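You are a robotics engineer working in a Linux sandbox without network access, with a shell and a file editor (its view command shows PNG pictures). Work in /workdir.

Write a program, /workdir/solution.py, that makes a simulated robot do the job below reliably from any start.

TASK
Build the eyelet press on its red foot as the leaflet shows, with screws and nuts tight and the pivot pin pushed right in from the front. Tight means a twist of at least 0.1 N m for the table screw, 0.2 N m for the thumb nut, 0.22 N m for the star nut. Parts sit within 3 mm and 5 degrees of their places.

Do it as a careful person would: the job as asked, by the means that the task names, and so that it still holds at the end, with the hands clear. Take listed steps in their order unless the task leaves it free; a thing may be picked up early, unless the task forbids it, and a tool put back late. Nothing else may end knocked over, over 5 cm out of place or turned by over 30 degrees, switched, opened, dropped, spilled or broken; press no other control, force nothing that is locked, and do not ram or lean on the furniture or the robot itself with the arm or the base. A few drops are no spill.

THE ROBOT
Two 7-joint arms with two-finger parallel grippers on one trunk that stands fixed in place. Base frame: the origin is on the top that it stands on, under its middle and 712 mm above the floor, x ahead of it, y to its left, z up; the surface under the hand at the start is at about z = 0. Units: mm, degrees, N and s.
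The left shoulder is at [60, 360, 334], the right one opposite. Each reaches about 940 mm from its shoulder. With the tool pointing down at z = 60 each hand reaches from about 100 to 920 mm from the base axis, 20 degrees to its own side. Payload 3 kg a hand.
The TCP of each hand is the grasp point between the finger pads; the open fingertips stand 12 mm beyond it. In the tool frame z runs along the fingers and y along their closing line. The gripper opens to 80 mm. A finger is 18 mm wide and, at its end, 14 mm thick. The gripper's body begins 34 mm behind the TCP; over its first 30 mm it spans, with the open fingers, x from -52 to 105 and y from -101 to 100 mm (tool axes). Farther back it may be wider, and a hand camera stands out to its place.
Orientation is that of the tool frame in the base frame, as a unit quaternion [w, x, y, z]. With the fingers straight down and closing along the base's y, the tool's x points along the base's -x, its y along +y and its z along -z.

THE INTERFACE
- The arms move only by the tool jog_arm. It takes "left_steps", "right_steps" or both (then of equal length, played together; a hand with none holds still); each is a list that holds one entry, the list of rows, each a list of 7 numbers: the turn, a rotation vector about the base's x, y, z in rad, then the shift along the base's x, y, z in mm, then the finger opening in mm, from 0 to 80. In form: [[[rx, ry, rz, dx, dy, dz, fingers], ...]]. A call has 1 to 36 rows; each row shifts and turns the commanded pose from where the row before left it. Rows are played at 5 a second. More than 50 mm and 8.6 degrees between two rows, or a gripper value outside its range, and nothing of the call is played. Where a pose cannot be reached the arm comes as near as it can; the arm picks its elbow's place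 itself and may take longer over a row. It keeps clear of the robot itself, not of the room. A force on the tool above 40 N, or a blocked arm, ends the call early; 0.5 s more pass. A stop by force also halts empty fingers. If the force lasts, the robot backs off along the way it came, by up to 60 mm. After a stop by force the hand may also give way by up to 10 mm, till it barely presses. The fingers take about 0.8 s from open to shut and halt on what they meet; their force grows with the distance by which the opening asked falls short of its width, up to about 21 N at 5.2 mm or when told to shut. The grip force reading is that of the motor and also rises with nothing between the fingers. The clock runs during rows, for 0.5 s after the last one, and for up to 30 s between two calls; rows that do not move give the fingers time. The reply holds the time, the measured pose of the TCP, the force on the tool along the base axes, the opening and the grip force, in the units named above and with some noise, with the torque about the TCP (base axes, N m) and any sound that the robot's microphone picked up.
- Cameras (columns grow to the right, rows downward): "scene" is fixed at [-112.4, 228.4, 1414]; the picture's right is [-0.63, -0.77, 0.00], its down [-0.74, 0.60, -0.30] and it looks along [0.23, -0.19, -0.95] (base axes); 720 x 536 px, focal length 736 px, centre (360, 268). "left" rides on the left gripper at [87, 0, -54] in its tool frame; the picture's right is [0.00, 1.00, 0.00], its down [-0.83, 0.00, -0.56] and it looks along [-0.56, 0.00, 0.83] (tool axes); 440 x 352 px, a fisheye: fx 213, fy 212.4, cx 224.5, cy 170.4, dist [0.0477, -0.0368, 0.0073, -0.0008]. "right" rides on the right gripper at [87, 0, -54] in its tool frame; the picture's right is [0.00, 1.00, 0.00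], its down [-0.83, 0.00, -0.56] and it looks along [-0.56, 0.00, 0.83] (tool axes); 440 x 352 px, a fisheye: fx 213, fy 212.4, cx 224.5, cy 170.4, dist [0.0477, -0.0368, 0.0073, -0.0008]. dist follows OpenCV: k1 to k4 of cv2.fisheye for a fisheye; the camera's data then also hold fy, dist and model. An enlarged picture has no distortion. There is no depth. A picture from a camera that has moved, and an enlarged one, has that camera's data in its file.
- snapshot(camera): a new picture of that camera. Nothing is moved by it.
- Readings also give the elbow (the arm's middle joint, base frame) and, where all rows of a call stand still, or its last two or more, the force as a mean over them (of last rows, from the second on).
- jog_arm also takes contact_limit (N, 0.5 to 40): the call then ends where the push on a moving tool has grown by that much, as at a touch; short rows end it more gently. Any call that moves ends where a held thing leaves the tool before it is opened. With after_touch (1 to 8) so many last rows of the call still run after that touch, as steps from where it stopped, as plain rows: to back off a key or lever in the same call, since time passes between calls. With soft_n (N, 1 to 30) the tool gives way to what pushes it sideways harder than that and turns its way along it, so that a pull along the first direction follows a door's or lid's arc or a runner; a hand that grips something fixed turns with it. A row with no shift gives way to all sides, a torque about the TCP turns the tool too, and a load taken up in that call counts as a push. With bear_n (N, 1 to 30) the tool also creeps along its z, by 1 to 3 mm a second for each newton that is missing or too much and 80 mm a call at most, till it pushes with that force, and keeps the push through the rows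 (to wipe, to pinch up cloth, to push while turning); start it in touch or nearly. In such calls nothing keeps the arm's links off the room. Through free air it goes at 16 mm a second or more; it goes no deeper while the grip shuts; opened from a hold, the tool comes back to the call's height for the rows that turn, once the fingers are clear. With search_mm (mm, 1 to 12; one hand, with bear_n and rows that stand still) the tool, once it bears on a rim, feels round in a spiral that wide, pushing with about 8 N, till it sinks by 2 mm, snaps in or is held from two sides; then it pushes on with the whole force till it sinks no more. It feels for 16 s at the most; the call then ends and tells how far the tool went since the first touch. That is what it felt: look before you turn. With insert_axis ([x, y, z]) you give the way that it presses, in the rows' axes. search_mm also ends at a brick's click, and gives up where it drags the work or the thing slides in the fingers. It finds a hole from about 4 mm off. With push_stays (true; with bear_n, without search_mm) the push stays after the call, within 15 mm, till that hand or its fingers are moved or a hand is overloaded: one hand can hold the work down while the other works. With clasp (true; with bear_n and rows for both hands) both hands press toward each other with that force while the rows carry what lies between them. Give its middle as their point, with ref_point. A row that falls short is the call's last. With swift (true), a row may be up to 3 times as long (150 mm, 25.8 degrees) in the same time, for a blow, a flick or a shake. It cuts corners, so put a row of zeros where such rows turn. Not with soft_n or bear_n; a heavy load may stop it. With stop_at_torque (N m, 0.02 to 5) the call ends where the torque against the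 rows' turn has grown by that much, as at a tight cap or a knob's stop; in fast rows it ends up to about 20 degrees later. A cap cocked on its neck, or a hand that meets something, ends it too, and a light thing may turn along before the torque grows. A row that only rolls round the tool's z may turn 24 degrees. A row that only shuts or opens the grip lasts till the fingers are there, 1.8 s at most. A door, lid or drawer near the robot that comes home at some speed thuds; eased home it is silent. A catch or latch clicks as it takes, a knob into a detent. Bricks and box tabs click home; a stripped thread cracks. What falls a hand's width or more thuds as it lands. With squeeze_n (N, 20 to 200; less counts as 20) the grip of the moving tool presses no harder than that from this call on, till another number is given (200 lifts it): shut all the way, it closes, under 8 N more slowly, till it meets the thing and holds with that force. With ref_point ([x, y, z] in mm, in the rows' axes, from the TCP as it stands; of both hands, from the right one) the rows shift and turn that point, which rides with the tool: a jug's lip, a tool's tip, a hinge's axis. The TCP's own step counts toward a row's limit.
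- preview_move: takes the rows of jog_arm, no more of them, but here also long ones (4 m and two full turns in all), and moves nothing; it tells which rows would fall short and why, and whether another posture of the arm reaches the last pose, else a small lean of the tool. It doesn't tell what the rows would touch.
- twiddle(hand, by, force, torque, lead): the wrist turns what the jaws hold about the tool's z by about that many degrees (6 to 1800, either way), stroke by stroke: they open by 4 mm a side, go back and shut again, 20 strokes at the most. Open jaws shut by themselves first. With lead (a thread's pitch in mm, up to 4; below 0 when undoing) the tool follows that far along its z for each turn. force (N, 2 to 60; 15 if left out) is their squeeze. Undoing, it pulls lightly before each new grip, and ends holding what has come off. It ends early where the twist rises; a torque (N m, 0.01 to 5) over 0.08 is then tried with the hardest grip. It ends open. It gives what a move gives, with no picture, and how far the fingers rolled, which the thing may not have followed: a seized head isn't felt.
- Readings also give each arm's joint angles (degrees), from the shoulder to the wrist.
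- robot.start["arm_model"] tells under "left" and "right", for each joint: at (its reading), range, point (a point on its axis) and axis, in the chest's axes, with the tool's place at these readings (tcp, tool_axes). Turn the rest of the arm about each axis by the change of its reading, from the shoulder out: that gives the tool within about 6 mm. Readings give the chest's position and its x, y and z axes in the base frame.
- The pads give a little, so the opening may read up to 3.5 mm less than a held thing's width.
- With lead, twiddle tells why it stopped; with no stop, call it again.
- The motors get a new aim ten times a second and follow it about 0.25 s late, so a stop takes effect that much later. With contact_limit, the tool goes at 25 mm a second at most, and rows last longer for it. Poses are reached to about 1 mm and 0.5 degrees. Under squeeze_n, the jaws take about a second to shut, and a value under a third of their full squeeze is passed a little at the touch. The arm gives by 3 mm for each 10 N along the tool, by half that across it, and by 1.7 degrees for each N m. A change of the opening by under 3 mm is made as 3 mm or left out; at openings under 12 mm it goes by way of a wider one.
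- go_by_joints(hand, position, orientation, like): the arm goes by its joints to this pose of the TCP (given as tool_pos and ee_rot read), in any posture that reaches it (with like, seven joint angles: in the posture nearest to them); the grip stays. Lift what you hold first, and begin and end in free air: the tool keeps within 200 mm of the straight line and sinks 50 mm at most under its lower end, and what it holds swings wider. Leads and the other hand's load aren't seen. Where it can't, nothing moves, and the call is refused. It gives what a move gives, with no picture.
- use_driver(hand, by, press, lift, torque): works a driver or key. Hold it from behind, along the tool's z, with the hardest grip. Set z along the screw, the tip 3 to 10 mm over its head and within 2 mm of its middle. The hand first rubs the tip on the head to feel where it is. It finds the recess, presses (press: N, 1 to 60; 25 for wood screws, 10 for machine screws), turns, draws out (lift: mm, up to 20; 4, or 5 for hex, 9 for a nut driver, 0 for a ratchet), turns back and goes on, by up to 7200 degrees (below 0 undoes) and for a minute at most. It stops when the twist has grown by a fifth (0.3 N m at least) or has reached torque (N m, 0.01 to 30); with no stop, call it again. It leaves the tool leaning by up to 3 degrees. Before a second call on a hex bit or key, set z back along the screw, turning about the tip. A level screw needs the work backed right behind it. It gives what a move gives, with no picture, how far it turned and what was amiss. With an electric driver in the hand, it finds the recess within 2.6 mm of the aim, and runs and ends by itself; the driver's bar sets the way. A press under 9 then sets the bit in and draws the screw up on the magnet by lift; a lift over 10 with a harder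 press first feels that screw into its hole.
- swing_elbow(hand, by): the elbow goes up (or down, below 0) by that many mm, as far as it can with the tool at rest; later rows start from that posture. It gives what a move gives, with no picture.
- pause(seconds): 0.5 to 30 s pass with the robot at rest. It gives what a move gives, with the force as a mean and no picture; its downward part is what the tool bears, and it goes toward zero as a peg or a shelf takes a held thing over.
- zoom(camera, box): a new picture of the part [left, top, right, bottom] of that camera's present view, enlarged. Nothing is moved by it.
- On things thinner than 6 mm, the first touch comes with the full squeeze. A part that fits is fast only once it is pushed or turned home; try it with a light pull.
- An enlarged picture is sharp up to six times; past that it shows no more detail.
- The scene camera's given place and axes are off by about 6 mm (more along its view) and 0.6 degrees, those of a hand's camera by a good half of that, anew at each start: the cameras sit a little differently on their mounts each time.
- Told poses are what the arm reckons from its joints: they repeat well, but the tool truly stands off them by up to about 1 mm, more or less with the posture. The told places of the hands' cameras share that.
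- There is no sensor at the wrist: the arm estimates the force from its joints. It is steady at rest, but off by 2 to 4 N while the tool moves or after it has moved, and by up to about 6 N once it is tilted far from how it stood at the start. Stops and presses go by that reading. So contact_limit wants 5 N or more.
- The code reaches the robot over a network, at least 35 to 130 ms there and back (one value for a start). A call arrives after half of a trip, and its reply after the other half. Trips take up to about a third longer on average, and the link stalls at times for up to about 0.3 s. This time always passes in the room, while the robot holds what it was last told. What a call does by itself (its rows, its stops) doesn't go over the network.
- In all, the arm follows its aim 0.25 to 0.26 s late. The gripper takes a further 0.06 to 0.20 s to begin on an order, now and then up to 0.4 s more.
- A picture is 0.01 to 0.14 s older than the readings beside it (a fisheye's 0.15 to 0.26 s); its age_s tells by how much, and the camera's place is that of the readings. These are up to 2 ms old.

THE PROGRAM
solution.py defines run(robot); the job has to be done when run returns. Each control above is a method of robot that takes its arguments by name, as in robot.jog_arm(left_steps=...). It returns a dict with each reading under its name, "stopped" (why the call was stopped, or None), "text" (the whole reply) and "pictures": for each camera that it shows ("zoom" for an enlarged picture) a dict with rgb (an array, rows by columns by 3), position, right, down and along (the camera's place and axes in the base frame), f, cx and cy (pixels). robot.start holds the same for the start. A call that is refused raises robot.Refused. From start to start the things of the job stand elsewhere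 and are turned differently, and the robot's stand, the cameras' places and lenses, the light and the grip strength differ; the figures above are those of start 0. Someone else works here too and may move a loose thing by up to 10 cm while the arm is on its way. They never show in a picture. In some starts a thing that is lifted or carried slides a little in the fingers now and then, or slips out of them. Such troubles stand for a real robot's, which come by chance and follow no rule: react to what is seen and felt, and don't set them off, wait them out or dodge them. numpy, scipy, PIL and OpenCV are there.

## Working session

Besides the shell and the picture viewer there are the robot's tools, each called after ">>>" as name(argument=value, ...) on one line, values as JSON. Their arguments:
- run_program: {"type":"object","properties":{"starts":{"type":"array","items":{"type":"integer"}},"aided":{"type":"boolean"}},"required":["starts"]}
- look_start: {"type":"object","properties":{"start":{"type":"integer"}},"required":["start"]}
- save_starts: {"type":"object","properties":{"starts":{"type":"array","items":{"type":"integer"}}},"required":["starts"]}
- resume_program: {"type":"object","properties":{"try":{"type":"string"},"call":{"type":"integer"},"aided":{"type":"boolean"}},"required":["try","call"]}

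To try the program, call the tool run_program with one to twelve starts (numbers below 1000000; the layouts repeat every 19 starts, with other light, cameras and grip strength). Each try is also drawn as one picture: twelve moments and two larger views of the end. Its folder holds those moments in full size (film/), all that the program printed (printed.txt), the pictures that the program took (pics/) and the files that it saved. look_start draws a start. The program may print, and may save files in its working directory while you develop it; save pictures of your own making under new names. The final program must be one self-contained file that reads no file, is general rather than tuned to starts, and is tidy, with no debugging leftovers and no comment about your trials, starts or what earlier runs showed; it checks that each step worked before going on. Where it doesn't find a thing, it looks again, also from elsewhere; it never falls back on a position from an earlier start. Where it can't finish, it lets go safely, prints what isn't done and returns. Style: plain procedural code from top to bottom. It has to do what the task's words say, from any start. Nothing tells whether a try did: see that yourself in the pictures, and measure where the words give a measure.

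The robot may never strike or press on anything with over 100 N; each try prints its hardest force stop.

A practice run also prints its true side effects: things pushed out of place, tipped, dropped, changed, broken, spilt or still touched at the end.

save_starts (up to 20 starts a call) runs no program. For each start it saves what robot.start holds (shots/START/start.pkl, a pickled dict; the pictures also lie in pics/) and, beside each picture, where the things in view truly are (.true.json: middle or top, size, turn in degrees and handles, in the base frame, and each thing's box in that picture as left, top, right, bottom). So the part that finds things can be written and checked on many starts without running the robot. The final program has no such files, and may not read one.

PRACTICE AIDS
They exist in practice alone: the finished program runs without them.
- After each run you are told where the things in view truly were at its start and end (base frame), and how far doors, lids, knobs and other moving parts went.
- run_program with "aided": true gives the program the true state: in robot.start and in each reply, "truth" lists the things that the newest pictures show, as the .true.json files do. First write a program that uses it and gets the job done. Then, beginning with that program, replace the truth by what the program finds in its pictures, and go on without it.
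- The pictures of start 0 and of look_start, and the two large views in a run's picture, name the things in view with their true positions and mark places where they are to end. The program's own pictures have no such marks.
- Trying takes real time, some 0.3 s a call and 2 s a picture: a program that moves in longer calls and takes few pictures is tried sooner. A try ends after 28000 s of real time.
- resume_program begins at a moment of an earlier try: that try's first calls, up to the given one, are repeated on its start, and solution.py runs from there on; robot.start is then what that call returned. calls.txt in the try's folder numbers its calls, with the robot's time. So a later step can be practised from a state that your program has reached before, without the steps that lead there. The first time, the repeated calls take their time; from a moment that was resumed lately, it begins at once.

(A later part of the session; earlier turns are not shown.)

```bash
cd /workdir && cat g.sh f.sh res.sh dev/t2.py dev/step.py dev/offl.py; ls runs | tail -20; ./g.sh 065_start117 100 200 200 | head -120
```

```text
#!/bin/bash
# usage: g.sh RUN_startN fromcall tocall [width]  (compact log)
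awk -v a=$2 -v b=$3 '{c=substr($1,2)+0} c>=a&&c<=b' /workdir/runs/$1/log.txt | sed -E 's/\[\[0 \([^]]*\)\]( \[[^]]*\])*\]/<goals>/; s/ +/ /g; s/\[ /[/g; s/ cpu [0-9]\.[0-9]$//; s/; the commanded pose.*//; s/the force on the tool changed by as much as was asked/contact/; s/<function [^>]*>//g; s/-0\.0?([] )])/0\1/g; s/ 0\.0?([] )])/ 0\1/g; s/<dict> //; s/\[\(0.0 0 0.0 \| 0 0.0 0\)\] //' | grep -vE "fit [a-z0-9]+ \[[0-9]+, [0-9]+, [0-9]+, [0-9]+|plan_move.*-> None|MARK trouble|refresh" | cut -c1-${4:-180}
#!/bin/bash
# usage: f.sh RUN_startN regex before after [width]
grep -n -B${3:-3} -A${4:-0} -m${M:-99} -E "$2" /workdir/runs/$1/log.txt | sed -E 's/\[\[0 \([^]]*\)\]( \[[^]]*\])*\]/<goals>/; s/ +/ /g; s/\[ /[/g; s/ cpu 0\.[0-9]$//; s/; the commanded pose.*//; s/the force on the tool changed by as much as was asked/contact/; s/<function [^>]*>//g; s/-0\.0?([] )])/0\1/g; s/ 0\.0?([] )])/ 0\1/g' | cut -c1-${5:-220}
#!/bin/bash
# usage: res.sh RUN MARK module   -> builds solution.py that resumes from that mark
cd /workdir
python - "$1" "$2" <<'P'
import pickle,sys,glob,zlib,base64
r=glob.glob(f'runs/{sys.argv[1]}*')[0];d=pickle.load(open(r+'/dump.pkl','rb'))
import os;m=[x for x in d['marks'] if x[0]==sys.argv[2] and x[1]<=int(os.environ.get('BY',1e9))][-1]
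open('dev/blob.py','w').write('FIRST_CALL = %d\nBLOB = %r\n'%(m[1],base64.b64encode(zlib.compress(pickle.dumps(m[2])))))
print('try',r[5:],'call',m[1])
P
./mk.sh debug blob $3
_run, _begin = run, begin
def begin(robot):
    if 'BLOB' in globals(): resume(robot, BLOB)
    else: _begin(robot)
    state['done'] |= set(range(len(STEPS))) - set(globals().get('ONLY', range(99)))
def run(robot):
    try:
        _run(robot); print('END', steps_left())
    except Exception: log(traceback.format_exc()); print('FAILED', traceback.format_exc()[-300:])
    finish()
ONLY = list(range(23))
# offline: loads all final modules; restore(run, mark) sets state from a dump
import pickle,time,sys,glob,os
for f in 'head geo kin mod parts fit see body io plan find survey grasp handle drive job'.split():
    if os.path.exists(f'/workdir/dev/{f}.py'): exec(compile(open(f'/workdir/dev/{f}.py').read(),f+'.py','exec'))
np.set_printoptions(precision=2,suppress=True,linewidth=170)
def pp(T): return '(%.1f %.1f %.1f | %.1f %.1f %.1f)' % (*T[:3, 3], *Rotation.from_matrix(T[:3, :3]).as_euler('ZYX', degrees=True))
def dumpof(run): return pickle.load(open(glob.glob(f'/workdir/runs/{run}*/dump.pkl')[-1] if '_' not in str(run) else f'/workdir/runs/{run}/dump.pkl','rb'))
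def restore(d,mark=-1):
    m=d['marks'][mark] if isinstance(mark,int) else [x for x in d['marks'] if x[0]==mark][-1]
    state.clear();state.update(pickle.loads(pickle.dumps(m[2])));state.setdefault('reading',{});state.setdefault('whites',dict(left=[],right=[],scene=[]))
def vw(w):
    rgb=cv2.imdecode(w['jpg'],1);t=w['told']
    v=make_view(w['camera'],dict(rgb=rgb,position=t[:3,3],right=t[:3,0],down=t[:3,1],along=t[:3,2],f=w['f'],cx=w['centre'][0],cy=w['centre'][1]))
    return dict(w,tone=v['tone'],rgb=rgb)
def overlay(v,items=(),k=1,things=None):
    im=cv2.resize((255*(v['rgb']/255.)**.7).astype(np.uint8)[:,:,::-1],None,fx=k,fy=k,interpolation=cv2.INTER_CUBIC)
    for n,T in items:
        w=screened(v,n,T,things if things is not None else dict(items));m=model_of(n);to=inv(eye_of(v))@T
        for u in project(v,carry(to,m['points'][in_sight(m,w,to,w['blockers'])])): cv2.circle(im,tuple(int(a) for a in (u*k-.5)*16),10,(0,255,0),-1,cv2.LINE_AA,4)
    cv2.putText(im,'%s %s'%(v['camera'],v.get('n')),(im.shape[1]//2-40,14),0,.5,(255,0,255),1)
    return im
def sheet(ims,out='tmp/a.png',cols=4,size=440):
    ims=[cv2.resize(i[:,(i.shape[1]-i.shape[0])//2:][:,:i.shape[0]],(size,size),interpolation=cv2.INTER_AREA) for i in ims]
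    while len(ims)%cols: ims.append(ims[0]*0)
    cv2.imwrite(out,np.vstack([np.hstack(ims[i:i+cols]) for i in range(0,len(ims),cols)]))
058_start73
059_start73
060_start73
061_start73
062_start108
062_start109
062_start110
062_start111
062_start112
062_start113
062_start114
063_start114
064_start114
065_start115
065_start116
065_start117
065_start118
065_start119
065_start120
065_start121
[114 68s] fit foot [75] d [-0.33 0.7 -0.8 ] [0.05 -0.03 -0.06] score 0.67 sight 0.23
[114 68s] fit foot [76] d [-0.3 0.36 -0.97] [-0.06 -0.08 -0.08] score 0.77 sight 0.44
[114 68s] fit foot [77] d [0.28 0.34 -0.28] [-0.05 0.24 -0.09] score 0.64 sight 0.17
[114 68s] fit foot [78] d [0.36 0.57 -0.05] [-0.04 0.07 -0.13] score 0.73 sight 0.53
[114 68s] fit foot [79] d [-0.62 0.33 -0.49] [0.07 0.09 -0.07] score 0.79 sight 0.41
[114 68s] fit foot [80] d [-0.65 0.05 -0.54] [-0.05 0.03 -0.08] score 0.70 sight 0.37
[114 68s] fit foot [81] d [0.17 0.4 -0.34] [0.04 -0.2 -0.08] score 0.56 sight 0.17
[114 68s] fit foot [82] d [-0.08 0.3 -0.48] [-0.08 -0.01 -0.03] score 0.69 sight 0.53
[137 100s] fit foot [83] d [0.15 -0.99 -4. ] [-0.09 -0.05 0.51] score 0.66 sight 0.21
[137 100s] fit foot [84] d [0.17 -4.15 -4.04] [-0.25 -0.37 0.46] score 0.70 sight 0.46
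[137 100s] fit foot [85] d [0.47 -0.01 -2.28] [0.02 -0.1 0.36] score 0.62 sight 0.18
[137 100s] fit foot [86] d [2.15 -1.3 -2.53] [0.34 -0.39 0.38] score 0.66 sight 0.49
[137 100s] fit foot [87] d [0.07 2.65 -3.46] [0.33 0.21 -1.52] score 0.79 sight 0.40
[137 100s] fit foot [88] d [-1.8 0.7 -3.33] [0.42 0.42 0.49] score 0.71 sight 0.37
[137 100s] fit foot [89] d [-0.17 -0.2 -3.54] [-0.16 0.08 -1.55] score 0.54 sight 0.16
[137 100s] fit foot [90] d [-2.08 -1.67 -3.94] [-0.32 0.34 0.51] score 0.67 sight 0.57
[137 100s] fit foot [8] d [1.89 -1.18 -6.77] [-0.12 0.12 -0.21] score 0.61 sight 1.00
[137 100s] found collar (350.8 127.1 0.8 | -0.1 0 0) 0.75 0.32 0.26 0.17
[137 100s] found thumb (158.9 -224.1 1.4 | 0 0 0.0) 0.73 0.24 0.19 0.18
[137 100s] found star (351.0 126.3 -4.4 | 24.4 0 0) 0.70 0.69 0.68 0.26
[137 100s] found tube (303.7 202.8 0 | 12.7 0 0.0) 0.68 0.34 0.26 0.21
[137 100s] found table (217.0 314.6 -0.5 | 147.1 0 0) 0.64 0.37 0.34 0.31
[137 100s] found lever (409.6 -169.4 13.7 | -101.5 -1.9 0.8) 0.64 0.41 0.39 0.35
[137 100s] found guide (292.6 122.9 1.1 | 7.5 0 0) 0.61 0.34 0.33 0.32
[137 100s] found tray (348.2 -337.3 1.9 | -80.8 0 0.0) 0.61
[137 100s] found driver (181.0 -64.9 12.1 | -113.0 3.2 0) 0.60 0.20 0.17 0.10
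[137 100s] found arm (422.2 217.5 0.6 | -96.5 0 0) 0.57 0.28 0.24 0.13
[137 100s] found anvil (327.5 -357.0 4.3 | 0 0.0 0) 0.50 0.27 0.21 0.08
[137 100s] found spring (167.1 211.0 0.2 | 0 0 0) 0.50 0.32 0.16 0.15
[137 100s] MARK take_stock parts
[137 100s] plan_move table <goals> 25.00  36 -> <right tilt -15 cost 11 22 wait 30 at (217.0 314.6 15.7 | 147.1 -15.0 0) top [217. 237. 157.]>
[143 138s] fit table [91] d [-0.54 0.29 -0.01] [0 0 0.15] score 0.57 sight 1.00
[145 145s] fit table [92] d [-0.44 0.11 0.02] [0. 0 -0.2] score 0.69 sight 1.00
[149 151s] fit table [93] hold d [-0.29 0.21 -0.02] [-0.04 -0.06 0.03] score 0.65 sight 0.79
[151 160s] take table <right tilt -15 cost 11 22 wait 30 at (217.0 314.6 15.7 | 147.1 -15.0 0) top [217. 237. 157.]> -> None
[151 160s] MARK held table
[152 164s] > go_by_joints heard: thud / stopped (right hand): the held thing left the tool
[152 164s] bring right <goals> 25.00 RAISED Blocked('the right arm was stopped on its way')
[152 164s] TROUBLE mount table the right arm was stopped on its way
```

```bash
cd /workdir && ./g.sh 065_start117 152 420 200 | grep -v "fit " | head -50; ls runs/065_start117 runs/065_start117/film; cat runs/065_start117/printed.txt
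```

```text
[152 164s] > go_by_joints heard: thud / stopped (right hand): the held thing left the tool
[152 164s] bring right <goals> 25.00 RAISED Blocked('the right arm was stopped on its way')
[152 164s] TROUBLE mount table the right arm was stopped on its way
[238 200s] MARK search table
[238 200s] found table (200.1 53.8 0.1 | 16.5 0 0) 0.77 0.42 0.33 0.30 0.27 0.27 0.27 0.25 0.21 0.14
[248 222s] found table (200.5 54.1 0.3 | 16.6 0 0) 0.66
[248 222s] EXAMINE table [200.13 53.75 4.06] views 164 166 0.58 (200.5 54.0 0.1 | 16.6 0 0) 0.57 (200.5 54.0 0.1 | 16.6 0 0)
[248 222s] RESULT table ('(200.5 54.0 0 | 16.6 0 0.0)', array([200.46, 54.02, 4. ]))
[248 222s] make_room table <goals> 55 .any_plan_for at 0x7f4596712480> -> False cpu 34.0
[248 222s] make_room table <goals> 100 .any_plan_for at 0x7f4596711f80> -> False cpu 33.2
[248 222s] TROUBLE mount table no way to take the table
[336 285s] MARK search driver
[336 285s] found driver (179.6 -74.1 12.1 | -108.8 4.2 0) 0.52 0.20 0.09 0.06 0.00 0.00 0.00 0.00 0.00 0.00
[347 315s] found driver (180.5 -73.8 12.5 | -109.0 3.9 0.1) 0.66
[347 315s] EXAMINE driver [185.37 -71.66 17.28] views 242 244 0.60 (180.4 -73.8 12.1 | -109.1 4.2 0) 0.60 (180.5 -73.8 12.3 | -109.0 3.9 0.1)
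[347 315s] RESULT driver ('(180.4 -73.8 12.1 | -109.1 4.2 0)', array([186.2 , -71.34, 17.36]))
[347 315s] MARK search table
[347 315s] found table (199.9 54.0 0.5 | 16.5 0 0) 0.66 0.50 0.34 0.29 0.29 0.28 0.27 0.23 0.19 0.13
[361 344s] found table (200.4 54.0 0.6 | 16.6 0 0) 0.66
[361 344s] EXAMINE table [199.91 54. 4.52] views 245 247 0.60 (200.4 53.9 0.5 | 16.6 0 0) 0.55 (200.3 54.1 1.0 | 16.6 0.3 1.1)
[361 344s] RESULT table ('(200.4 53.9 0 | 16.6 0 0.0)', array([200.42, 53.94, 4. ]))
[361 344s] make_room table <goals> 55 .any_plan_for at 0x7f459674a660> -> False cpu 29.7
[361 344s] make_room table <goals> 100 .any_plan_for at 0x7f459674a3e0> -> False cpu 30.5
[361 344s] TROUBLE mount table no way to take the table
runs/065_start117:
calls.txt
dump.pkl
film
film.png
log.txt
pics
printed.txt
solution.py

runs/065_start117/film:
00_0s.png
01_17s.png
02_60s.png
03_83s.png
04_153s.png
05_191s.png
06_299s.png
07_398s.png
08_574s.png
09_736s.png
10_964s.png
11_1046s.png
table: the right arm was stopped on its way
table: no way to take the table
table: no way to take the table
table: no way to take the table
table: no way to take the table
table: no way to take the table
table: no way to take the table
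table: no way to take the table
table: no way to take the table
not done: mount table
not done: mount screw1
not done: mount screw2
not done: run down screw2
not done: run down screw1
not done: drive screw1
not done: drive screw2
not done: put back driver
not done: mount anvil
not done: mount guide
not done: mount thumb
not done: run down thumb
not done: mount tube
not done: clear ground arm
not done: mount arm
not done: mount spring
not done: mount collar
not done: mount ram
not done: mount star
not done: run down star
not done: mount lever
not done: mount pin
END [1, 2, 3, 4, 5, 6, 7, 8, 9, 10, 11, 12, 13, 14, 15, 16, 17, 18, 19, 20, 21, 22]
```

```bash
cd /workdir && cat tmp/sh.py; python tmp/sh.py 065_start117 164-166; cat dev/debug.py
```

```text
exec(open('dev/offl.py').read())
r=glob.glob(f'runs/{sys.argv[1]}*')[0][5:];d=dumpof(r);restore(d)
ns=[n for a in sys.argv[2:] for n in (range(int(a.split('-')[0]),int(a.split('-')[1])+1) if '-' in a else [int(a)])]
sheet([overlay(vw(d['views'][n]),[],1) for n in ns],cols=int(os.environ.get('C',6)),size=int(os.environ.get('S',280)))


# ---- development only ----
import pickle, time, functools, traceback, warnings; warnings.simplefilter("ignore")
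np.set_printoptions(precision=2, suppress=True, linewidth=170)
LOG = open('log.txt', 'w'); VIEWS = []; T0 = time.time(); CALLS = [0]
def log(*a): print('[%d %.0fs]' % (CALLS[0], state.get('reading', {}).get('clock', 0)), *a, file=LOG, flush=True)
def pp(T): return '(%.1f %.1f %.1f | %.1f %.1f %.1f)' % (*T[:3, 3], *Rotation.from_matrix(T[:3, :3]).as_euler('ZYX', degrees=True))
def short(a):
    if isinstance(a, np.ndarray): return pp(a) if a.shape == (4, 4) else str(a) if a.size < 9 else '<arr>'
    if isinstance(a, (list, tuple)): return '[' + ' '.join(short(x) for x in a) + ']' if len(a) < 9 else '<%d>' % len(a)
    if isinstance(a, dict) and 'grip' in a: return '<%s tilt %.0f cost %.0f %.0f wait %.0f at %s top %s>' % (a['hand'], np.degrees(np.arcsin(a['grip'][2, 0])), a['cost'], a.get('total', 0), a['wait'][0], pp(a['place'] @ a['grip'] @ FLIP), a['top'][:3, 3].round())
    if isinstance(a, dict): return '<view>' if 'tone' in a else '{' + ' '.join(f'{k}={short(v)}' for k, v in a.items()) + '}' if len(a) < 9 and 'tree' not in a else '<dict>'
    return '%.2f' % a if isinstance(a, float) else str(a)
def traced(*names):
    for n in names:
        def wrap(f):
            @functools.wraps(f)
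            def g(*a, **k):
                t = time.process_time()
                try: r = f(*a, **k)
                except Exception as e: log(f.__name__, *map(short, a), 'RAISED', repr(e)); raise
                log(f.__name__, *map(short, a), short(k) if k else '', '->', short(r), 'cpu %.1f' % (time.process_time() - t)); return r
            return g
        globals()[n] = wrap(globals()[n])
_ask, _make_view, _look = ask, make_view, look
def ask(control, **k):
    if state['reading'].get('clock', 0) > globals().get('CLOCK_CAP', 4700): raise SystemError('time cap')
    try: r = _ask(control, **k)
    except state['robot'].Refused as e: log('REFUSED', control, str(e)[:200], k.get('hand'), np.round(k.get('like', 0)), *[read(h, 'joint angles').round() for h in HANDS]); raise
    CALLS[0] += 1
    extra = [l for l in r['text'].split('\n') if l and not l.startswith(('left_', 'right_', 'chest', 'clock', 'stops so far', 'head pan', 'left joints allow', 'right joints allow', 'hardest press of base'))]
    if control != 'zoom' and control != 'snapshot' and (extra or r.get('stopped')): log('  >', control, ' / '.join(extra)[:400])
    if 'robot' in ' '.join(extra) or 'at its end' in ' '.join(extra): log('JOINTS', 'left' if 'left_steps' in k else 'right', *[read(h, 'joint angles').tolist() for h in HANDS])
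    return r
def make_view(camera, picture): return dict(_make_view(camera, picture), rgb=picture['rgb'])
def look(*a):
    v = _look(*a)
    if v:
        v['n'] = len(VIEWS); w = {k: x for k, x in v.items() if k not in ('tone', 'rgb')}
        VIEWS.append(dict(w, jpg=cv2.imencode('.webp', v['rgb'], [cv2.IMWRITE_WEBP_QUALITY, 97])[1], call=CALLS[0]))
    return v
def snapshot_state():
    s = {k: v for k, v in state.items() if k not in ('robot', 'reading', 'lens', 'rated')}
    s['lens'] = {c: {k: v for k, v in l.items() if k != 'rgb'} | dict(shape=l['rgb'].shape) for c, l in state['lens'].items()}
    return pickle.loads(pickle.dumps(s))
MARKS = []
def mark(tag): MARKS.append((tag, CALLS[0], snapshot_state())); log('MARK', tag)
def finish():
    mark('end'); pickle.dump(dict(views=VIEWS, marks=MARKS, fits=FITS), open('dump.pkl', 'wb'))
    log('real %.0f cpu %.0f' % (time.time() - T0, time.process_time()))

_settle = settle
QUIET = [0]
def settle(name, pose, views, spread, *a, **k):
    r = _settle(name, pose, views, spread, *a, **k)
    if not QUIET[0]:
        d = difference(pose, r[0]); R = k['about'][:3, :3] if k.get('about') is not None else np.eye(3)
        log('   fit', name, [v.get('n') for v in views], 'hold' if k.get('about') is not None else '', 'd', d[3:] @ R, np.degrees(d[:3] @ R), 'score %.2f sight %.2f' % r[1:])
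        FITS.append((name, [v.get('n') for v in views], pose, r[0], k.get('things') or all_things(), CALLS[0]))
    return r
FITS = []
_candidates = candidates
def candidates(*a, **k):
    QUIET[0] += 1
    try: r = _candidates(*a, **k)
    finally: QUIET[0] -= 1
    for n in dict.fromkeys(x[1] for x in r):
        R = [x for x in r if x[1] == n]
        log('   found', n, pp(R[0][2]), ' '.join('%.2f' % x[0] for x in R))
    return r
def resume(robot, blob):
    import base64, zlib
    CALLS[0] = FIRST_CALL
    state.update(pickle.loads(zlib.decompress(base64.b64decode(blob))), robot=robot, reading=dict(robot.start))
    state.setdefault('doubted', [])
    for l in state['lens'].values(): l['rgb'] = np.zeros(l['shape'], np.uint8)
_search = search
def search(name, views):
    mark('search ' + name)
    _search(name, views)
    log('RESULT', name, name in state['things'] and (pp(state['things'][name]), ball_of(name, state['things'][name])[:3]))
_examine = examine
def examine(name, place, hints):
    n = len(VIEWS); QUIET[0] += 1
    try: r = _examine(name, place, hints)
    finally: QUIET[0] -= 1
    r = sorted(r, key=first, reverse=True)
    log('EXAMINE', name, ball_of(name, place)[:3], 'views', n, len(VIEWS) - 1, *['%.2f %s' % (s, pp(p)) for s, p in r[:2]])
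    if r: FITS.append((name, list(range(n, len(VIEWS))), place, r[0][1], all_things(), CALLS[0]))
    return r

traced('plan_move', 'take', 'bring', 'aim', 'push_home', 'set_down', 'make_room', 'hand_over', 'refresh')
```

View /workdir/runs/065_start117/film.png

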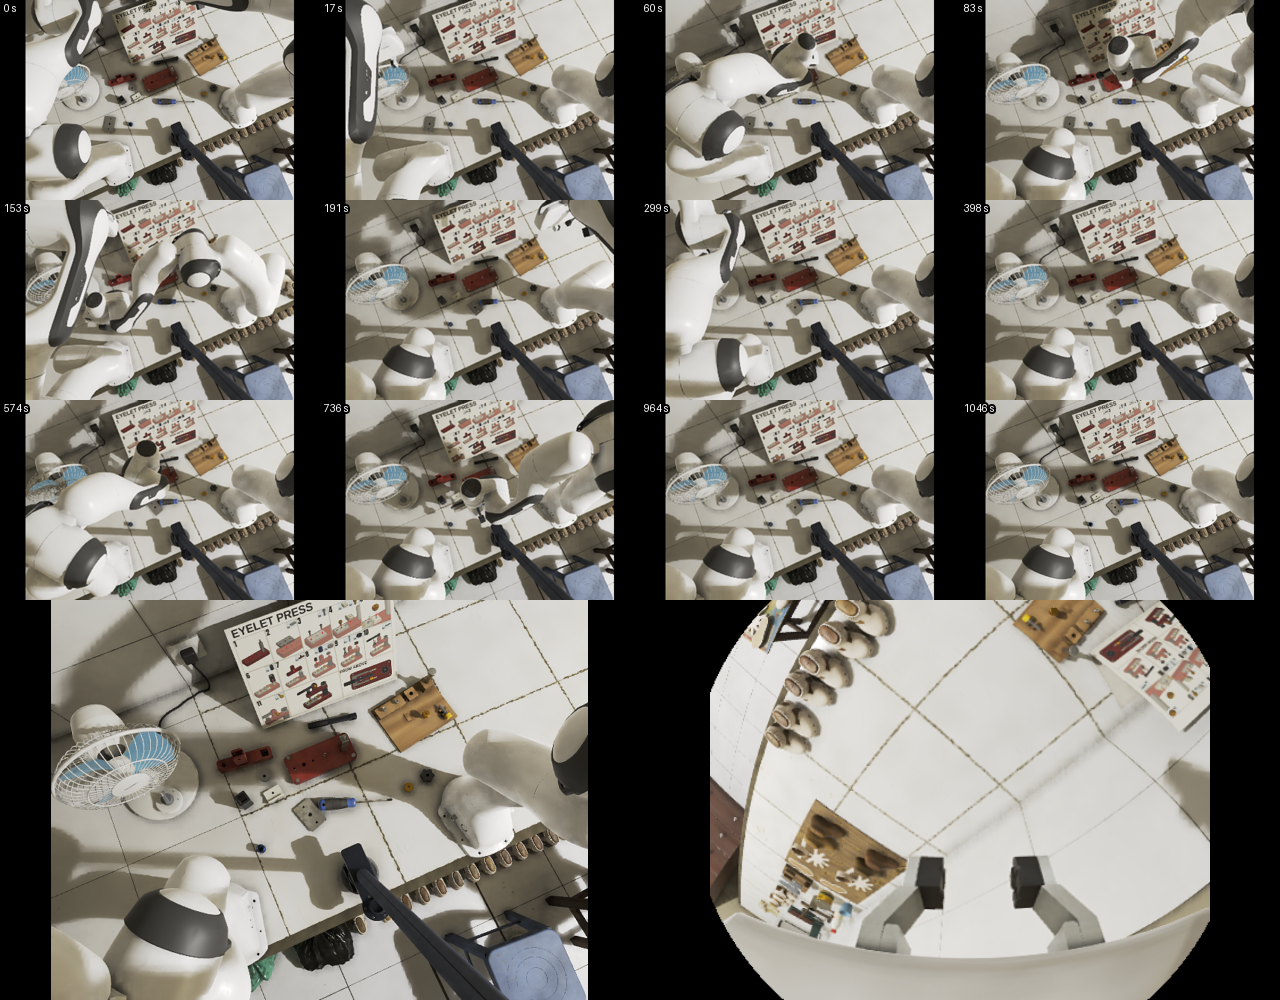

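```bash
cd /workdir && ./g.sh 065_start115 240 300 200 | head -40; echo ......; ./g.sh 065_start115 540 700 200 | grep -v "fit "| head -40
```

```text
[240 317s] fit foot [109, 110, 111] d [-0.94 -0.47 0.01] [0. 0 0.04] score 0.41 sight 0.16
[246 325s] aim left screw2 (0.0 0 0.0 | -30.0 0 0.0) [0 0 -1.] -> (333.1 36.5 42.6 | 59.8 0 180.0)
[247 328s] > jog_arm stopped in row 10 (left hand): contact
[247 328s] push_home left screw2 (333.1 36.5 42.6 | 59.8 0 180.0) [0 0 -1.] -> True
[247 328s] left 0.2887646313027332
[252 336s] fit screw2 [112, 113] d [-0.33 0.26 0.38] [0.13 -0.15 -0.01] score 0.53 sight 1.20
[252 336s] MARK mount screw2
[252 336s] <left tilt 0 cost 3 0 wait -45 at (334.0 36.9 41.0 | -30.2 0 0) top [334. 37. 166.]> 120
[258 352s] fit foot [114, 115] d [0.01 -0.59 0.01] [0. 0 -0.05] score 0.56 sight 0.46
[265 364s] > jog_arm stopped in row 21 (left hand): contact
[266 365s] > jog_arm stopped in row 1 (left hand): the force on the tool passed its limit at 40 N (the readings are from after the stop)
[266 365s] TROUBLE run_down screw2 the hand met something while lining up
......
[540 716s] height 1.7 2.1
[543 720s] stroke 120 0.00
[544 722s] height 1.3 1.8
[548 728s] stroke 120 0.00
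[549 730s] height 1.0 1.4
[555 738s] stroke 120 0.03
[557 740s] height 0.7 1.2
[560 744s] stroke 120 0.00
[561 746s] height 0.3 0.9
[564 751s] stroke 117 -0.02
[566 752s] height 0 0.4
[570 760s] MARK run_down screw1
[570 760s] make_room driver [] 55 .any_plan_for at 0x7f2454561bc0> -> False cpu 14.8
[570 760s] make_room driver [] 100 .any_plan_for at 0x7f2454561940> -> False cpu 14.8
[570 760s] TROUBLE drive screw1 no way to take the driver
[658 828s] MARK search driver
[658 828s] found driver (237.5 38.8 11.6 | -103.0 3.1 0) 0.45 0.07 0.02 0.01 0.00 0.00 0.00 0.00 0.00 0.00
[670 856s] found driver (238.7 38.4 12.5 | -103.1 3.4 -0.1) 0.64
[670 856s] EXAMINE driver [243.61 40.88 15.52] views 271 273 0.58 (238.8 38.4 12.8 | -103.1 3.4 -0.1) 0.58 (238.5 38.5 13.1 | -103.0 3.1 0)
[670 856s] RESULT driver ('(238.8 38.4 12.8 | -103.1 3.4 -0.1)', array([244.84, 40.46, 17.11]))
[670 856s] plan_move driver [] 25.00  36 -> <right tilt 0 cost 5 5 wait -45 at (248.3 79.2 16.3 | 76.9 -3.4 0.1) top [248. 79. 161.]>
[692 901s] take driver <right tilt 0 cost 5 5 wait -45 at (248.3 79.2 16.3 | 76.9 -3.4 0.1) top [248. 79. 161.]> -> None
[692 901s] MARK held driver
[692 901s] meeting 0.34932446582462573 3 [26.27 -31.5 1.87 147.24 52.76 53.11 -91. ] [26.03 -29.89 2.67 149.29 55.51 50.75 -95. ]
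```

```bash
cd /workdir && ./g.sh 065_start115 900 1400 220 | grep -v "fit " | head -60
```

```text
[916 1266s] > jog_arm heard: thud / stopped in row 16 (right hand): the held thing left the tool
[916 1266s] take guide <right tilt 30 cost 3 16 wait -80 at (139.4 158.1 16.9 | -58.2 30.0 0) top [139. 158. 142.]> RAISED Blocked('the right hand was stopped: stopped in row 16 (right hand): the held thing left the tool
[916 1266s] TROUBLE mount guide the right hand was stopped: stopped in row 16 (right hand): the held thing left the tool
[1006 1310s] MARK search guide
[1006 1310s] found guide (119.4 169.6 11.3 | 20.7 14.5 -180.0) 0.69 0.57 0.46 0.35 0.35 0.33 0.32 0.32 0.30 0.28
[1019 1349s] found guide (118.8 169.3 14.3 | 20.9 14.5 -180.0) 0.60 0.39 0.22 0.20 0.19 0.18
[1019 1349s] EXAMINE guide [116.98 168.48 6.45] views 401 403 0.55 (118.8 169.4 14.2 | 20.9 14.5 -180.0) 0.50 (118.8 169.3 14.3 | 20.9 14.4 -179.9)
[1019 1349s] RESULT guide ('(118.8 169.4 14.2 | 20.9 14.5 -180.0)', array([116.4 , 168.21, 9.4 ]))
[1019 1349s] plan_move guide <32> {limit=36 anyhow=True} -> <right tilt 15 cost 4 31 wait 30 at (115.5 171.9 15.4 | 110.0 -15.0 0) top [115. 172. 140.]> cpu 18.7
[1019 1349s] plan_move guide <goals> 26.50  36 -> <right tilt -14 cost 4 26 wait -45 at (133.7 95.9 13.2 | -69.1 0 0) top [134. 96. 138.]> cpu 47.8
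[1033 1406s] take guide <right tilt 15 cost 4 31 wait 30 at (115.5 171.9 15.4 | 110.0 -15.0 0) top [115. 172. 140.]> -> None
[1034 1408s] > go_by_joints heard: thud / stopped (right hand): the held thing left the tool
[1034 1408s] bring right <65> RAISED Blocked('the right arm was stopped on its way')
[1034 1408s] set_down right <65> RAISED Blocked('the right arm was stopped on its way')
[1034 1408s] TROUBLE mount guide the right arm was stopped on its way
[1117 1448s] MARK search guide
[1117 1448s] found guide (457.7 -72.6 24.0 | 91.2 0 90.0) 0.55 0.46 0.43 0.43 0.41 0.39 0.35 0.34 0.29 0.24
[1137 1500s] found guide (449.3 -74.7 21.7 | -91.8 0 -90.0) 0.35 0.34 0.30 0.29 0.29 0.26
[1137 1500s] EXAMINE guide [466.68 -72.47 23.97] views 473 475 0.45 (459.7 -80.0 3.2 | -2.5 -10.1 0.2) 0.33 (458.2 -73.7 24.0 | 88.2 0 90.0)
[1137 1500s] RESULT guide ('(459.7 -80.0 3.2 | -2.5 -10.1 0.2)', array([458.04, -79.87, 9.36]))
[1137 1500s] make_room guide <goals> 55 .any_plan_for at 0x7f24521ed940> -> False
[1137 1500s] make_room guide <goals> 100 .any_plan_for at 0x7f24521ed8a0> -> False
[1137 1500s] TROUBLE mount guide no way to take the guide
[1220 1562s] MARK search guide
[1220 1562s] found guide (295.0 631.5 13.1 | 0.1 14.5 -180.0) 0.48 0.42 0.40 0.38 0.36 0.36 0.32 0.31 0.31 0.22
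[1237 1612s] found guide (294.9 305.6 8.9 | -0.2 14.5 180.0) 0.31 0.24 0.23 0.21 0.19 0.19
[1237 1612s] EXAMINE guide [289.56 302.52 6.76] views 547 549 0.21 (295.6 296.4 14.2 | -90.1 14.5 180.0) 0.17 (280.0 304.7 18.0 | -166.9 -90.0 166.7)
[1255 1647s] found guide (621.3 -398.2 24.4 | -179.8 0 90.0) 0.21 0.21 0.21 0.19 0.18 0.18
[1255 1647s] EXAMINE guide [621.35 -405.73 9.61] views 550 552 0.19 (621.3 -398.0 24.0 | 179.6 0 90.0) 0.17 (610.4 -413.2 18.0 | 32.8 90.0 -145.9)
[1274 1678s] found guide (449.4 -73.7 23.7 | -92.4 0 -90.0) 0.29 0.29 0.28 0.27 0.25 0.23
[1274 1678s] EXAMINE guide [458.04 -79.87 9.36] views 553 555 0.35 (458.8 -80.1 3.2 | -0.2 -10.1 0.2) 0.32 (458.0 -79.9 3.2 | -2.5 -10.1 0.2)
[1288 1702s] found guide (151.7 107.9 19.4 | 20.3 -90.0 -20.3) 0.20 0.14 0.13 0.13 0.13 0.13
[1288 1702s] EXAMINE guide [182.19 146.55 9. ] views 556 558 0.20 (151.6 107.4 18.0 | 7.6 -90.0 -8.6) 0.17 (151.7 108.4 19.1 | 64.7 -86.6 -64.9)
[1307 1738s] found guide (121.2 134.5 17.7 | -102.8 90.0 -12.4) 0.17 0.16 0.15 0.15 0.14 0.13
[1307 1738s] EXAMINE guide [116.19 168.06 9.47] views 559 561 0.15 (121.3 134.6 18.0 | -97.7 90.0 -7.1) 0.15 (133.9 120.2 24.0 | 172.5 0 90.0)
[1323 1769s] found guide (320.5 47.4 45.9 | -168.5 -90.0 169.4) 0.16 0.15 0.12 0.11 0.11 0.10
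[1323 1769s] found guide (291.8 6.5 42.0 | 89.9 0 90.0) 0.14 0.13 0.12 0.12 0.10 0.09
[1323 1769s] found guide (346.7 46.8 47.1 | -166.1 90.0 -165.7) 0.19 0.17 0.17 0.12 0.11 0.08
[1323 1769s] EXAMINE guide [333.88 5.94 29. ] views 562 564 0.28 (337.3 40.9 34.8 | -91.1 24.1 178.4) 0.17 (347.1 47.3 46.1 | -174.3 90.0 -173.8)
[1340 1803s] found guide (306.1 -361.8 14.0 | 90.5 14.5 -180.0) 0.22 0.20 0.17 0.17 0.17 0.14
[1340 1803s] found guide (312.5 -370.2 20.5 | -90.1 14.5 180.0) 0.22 0.18 0.16 0.15 0.12 0.11
[1340 1803s] EXAMINE guide [299.05 -364.54 5.09] views 565 567 0.20 (313.4 -369.6 22.2 | -90.3 14.5 180.0) 0.20 (306.3 -361.8 14.2 | 90.5 14.5 -180.0)
[1340 1803s] RESULT guide ('(449.2 -74.8 24.0 | -92.5 0 -90.0)', array([458.22, -75. , 24. ]))
[1340 1803s] plan_move guide <goals> 26.50  55 -> <right tilt 60 cost 18 43 wait -45 at (455.6 -75.1 51.0 | 177.5 30.0 0) top [456. 3. 192.]>
[1352 1843s] take guide <right tilt 60 cost 18 43 wait -45 at (455.6 -75.1 51.0 | 177.5 30.0 0) top [456. 3. 192.]> RAISED Trouble('the guide is not where it was')
[1352 1843s] TROUBLE mount guide the guide is not where it was
```

```bash
cd /workdir && sed -n 255,275p runs/065_start115/calls.txt | cut -c1-260; ./g.sh 065_start115 1352 4000 220 | grep -E "RESULT|TROUBLE|found guide.*0\.[0-9]+ 0\.[0-9]+ 0\.[0-9]+ 0\.[0-9]+ 0\.[0-9]+ 0\.[0-9]+ 0\.[0-9]+ 0" | head -40
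```

```text
255 346.7 s jog_arm
256 351.9 s jog_arm
257 351.9 s zoom
258 352.1 s zoom
259 353.6 s jog_arm
260 354.8 s jog_arm
261 355.9 s jog_arm
262 357.2 s jog_arm
263 358.4 s jog_arm
264 359.5 s jog_arm
265 364.4 s jog_arm
266 365.0 s jog_arm
267 366.8 s jog_arm
268 371.8 s jog_arm
269 373.1 s jog_arm
270 375.2 s go_by_joints
271 376.9 s go_by_joints
272 378.7 s go_by_joints
273 378.8 s zoom
274 378.9 s zoom
275 379.1 s zoom
[1352 1843s] TROUBLE mount guide the guide is not where it was
[1441 1888s] found guide (618.7 297.7 12.9 | 91.0 14.5 180.0) 0.46 0.40 0.36 0.36 0.35 0.33 0.32 0.31 0.30 0.29
[1550 2105s] RESULT guide ('(461.2 -80.3 21.4 | 177.7 14.1 178.2)', array([463.39, -80.15, 16.38]))
[1550 2105s] TROUBLE mount guide no way to take the guide
[1634 2175s] found guide (457.6 -72.3 23.9 | 90.6 0 90.0) 0.63 0.48 0.46 0.45 0.45 0.44 0.38 0.29 0.29 0.25
[1654 2224s] RESULT guide ('(459.4 -80.1 3.2 | -2.6 -10.1 0.2)', array([457.75, -79.99, 9.36]))
[1654 2224s] TROUBLE mount guide no way to take the guide
[1737 2285s] found guide (291.6 -410.0 13.3 | 0.6 14.5 180.0) 0.51 0.50 0.42 0.40 0.39 0.35 0.35 0.34 0.30 0.22
[1778 2384s] RESULT guide ('(461.1 -80.5 21.4 | 177.7 14.1 178.2)', array([463.32, -80.36, 16.39]))
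[1778 2384s] TROUBLE mount guide no way to take the guide
[1863 2447s] found guide (297.7 -367.6 8.3 | -90.0 14.5 -180.0) 0.39 0.37 0.36 0.31 0.31 0.30 0.30 0.24 0.21 0.20
[1971 2670s] RESULT guide ('(461.2 -80.4 21.4 | 177.8 14.1 178.2)', array([463.4 , -80.31, 16.38]))
[1971 2670s] TROUBLE mount guide no way to take the guide
[2054 2737s] found guide (613.6 -743.8 14.1 | 172.9 14.5 -180.0) 0.49 0.48 0.45 0.43 0.41 0.38 0.34 0.31 0.27 0.22
[2173 2974s] RESULT guide ('(493.6 194.8 18.0 | 82.1 90.0 173.9)', array([493.28, 185.81, 18. ]))
[2173 2974s] TROUBLE mount guide no way to take the guide
```

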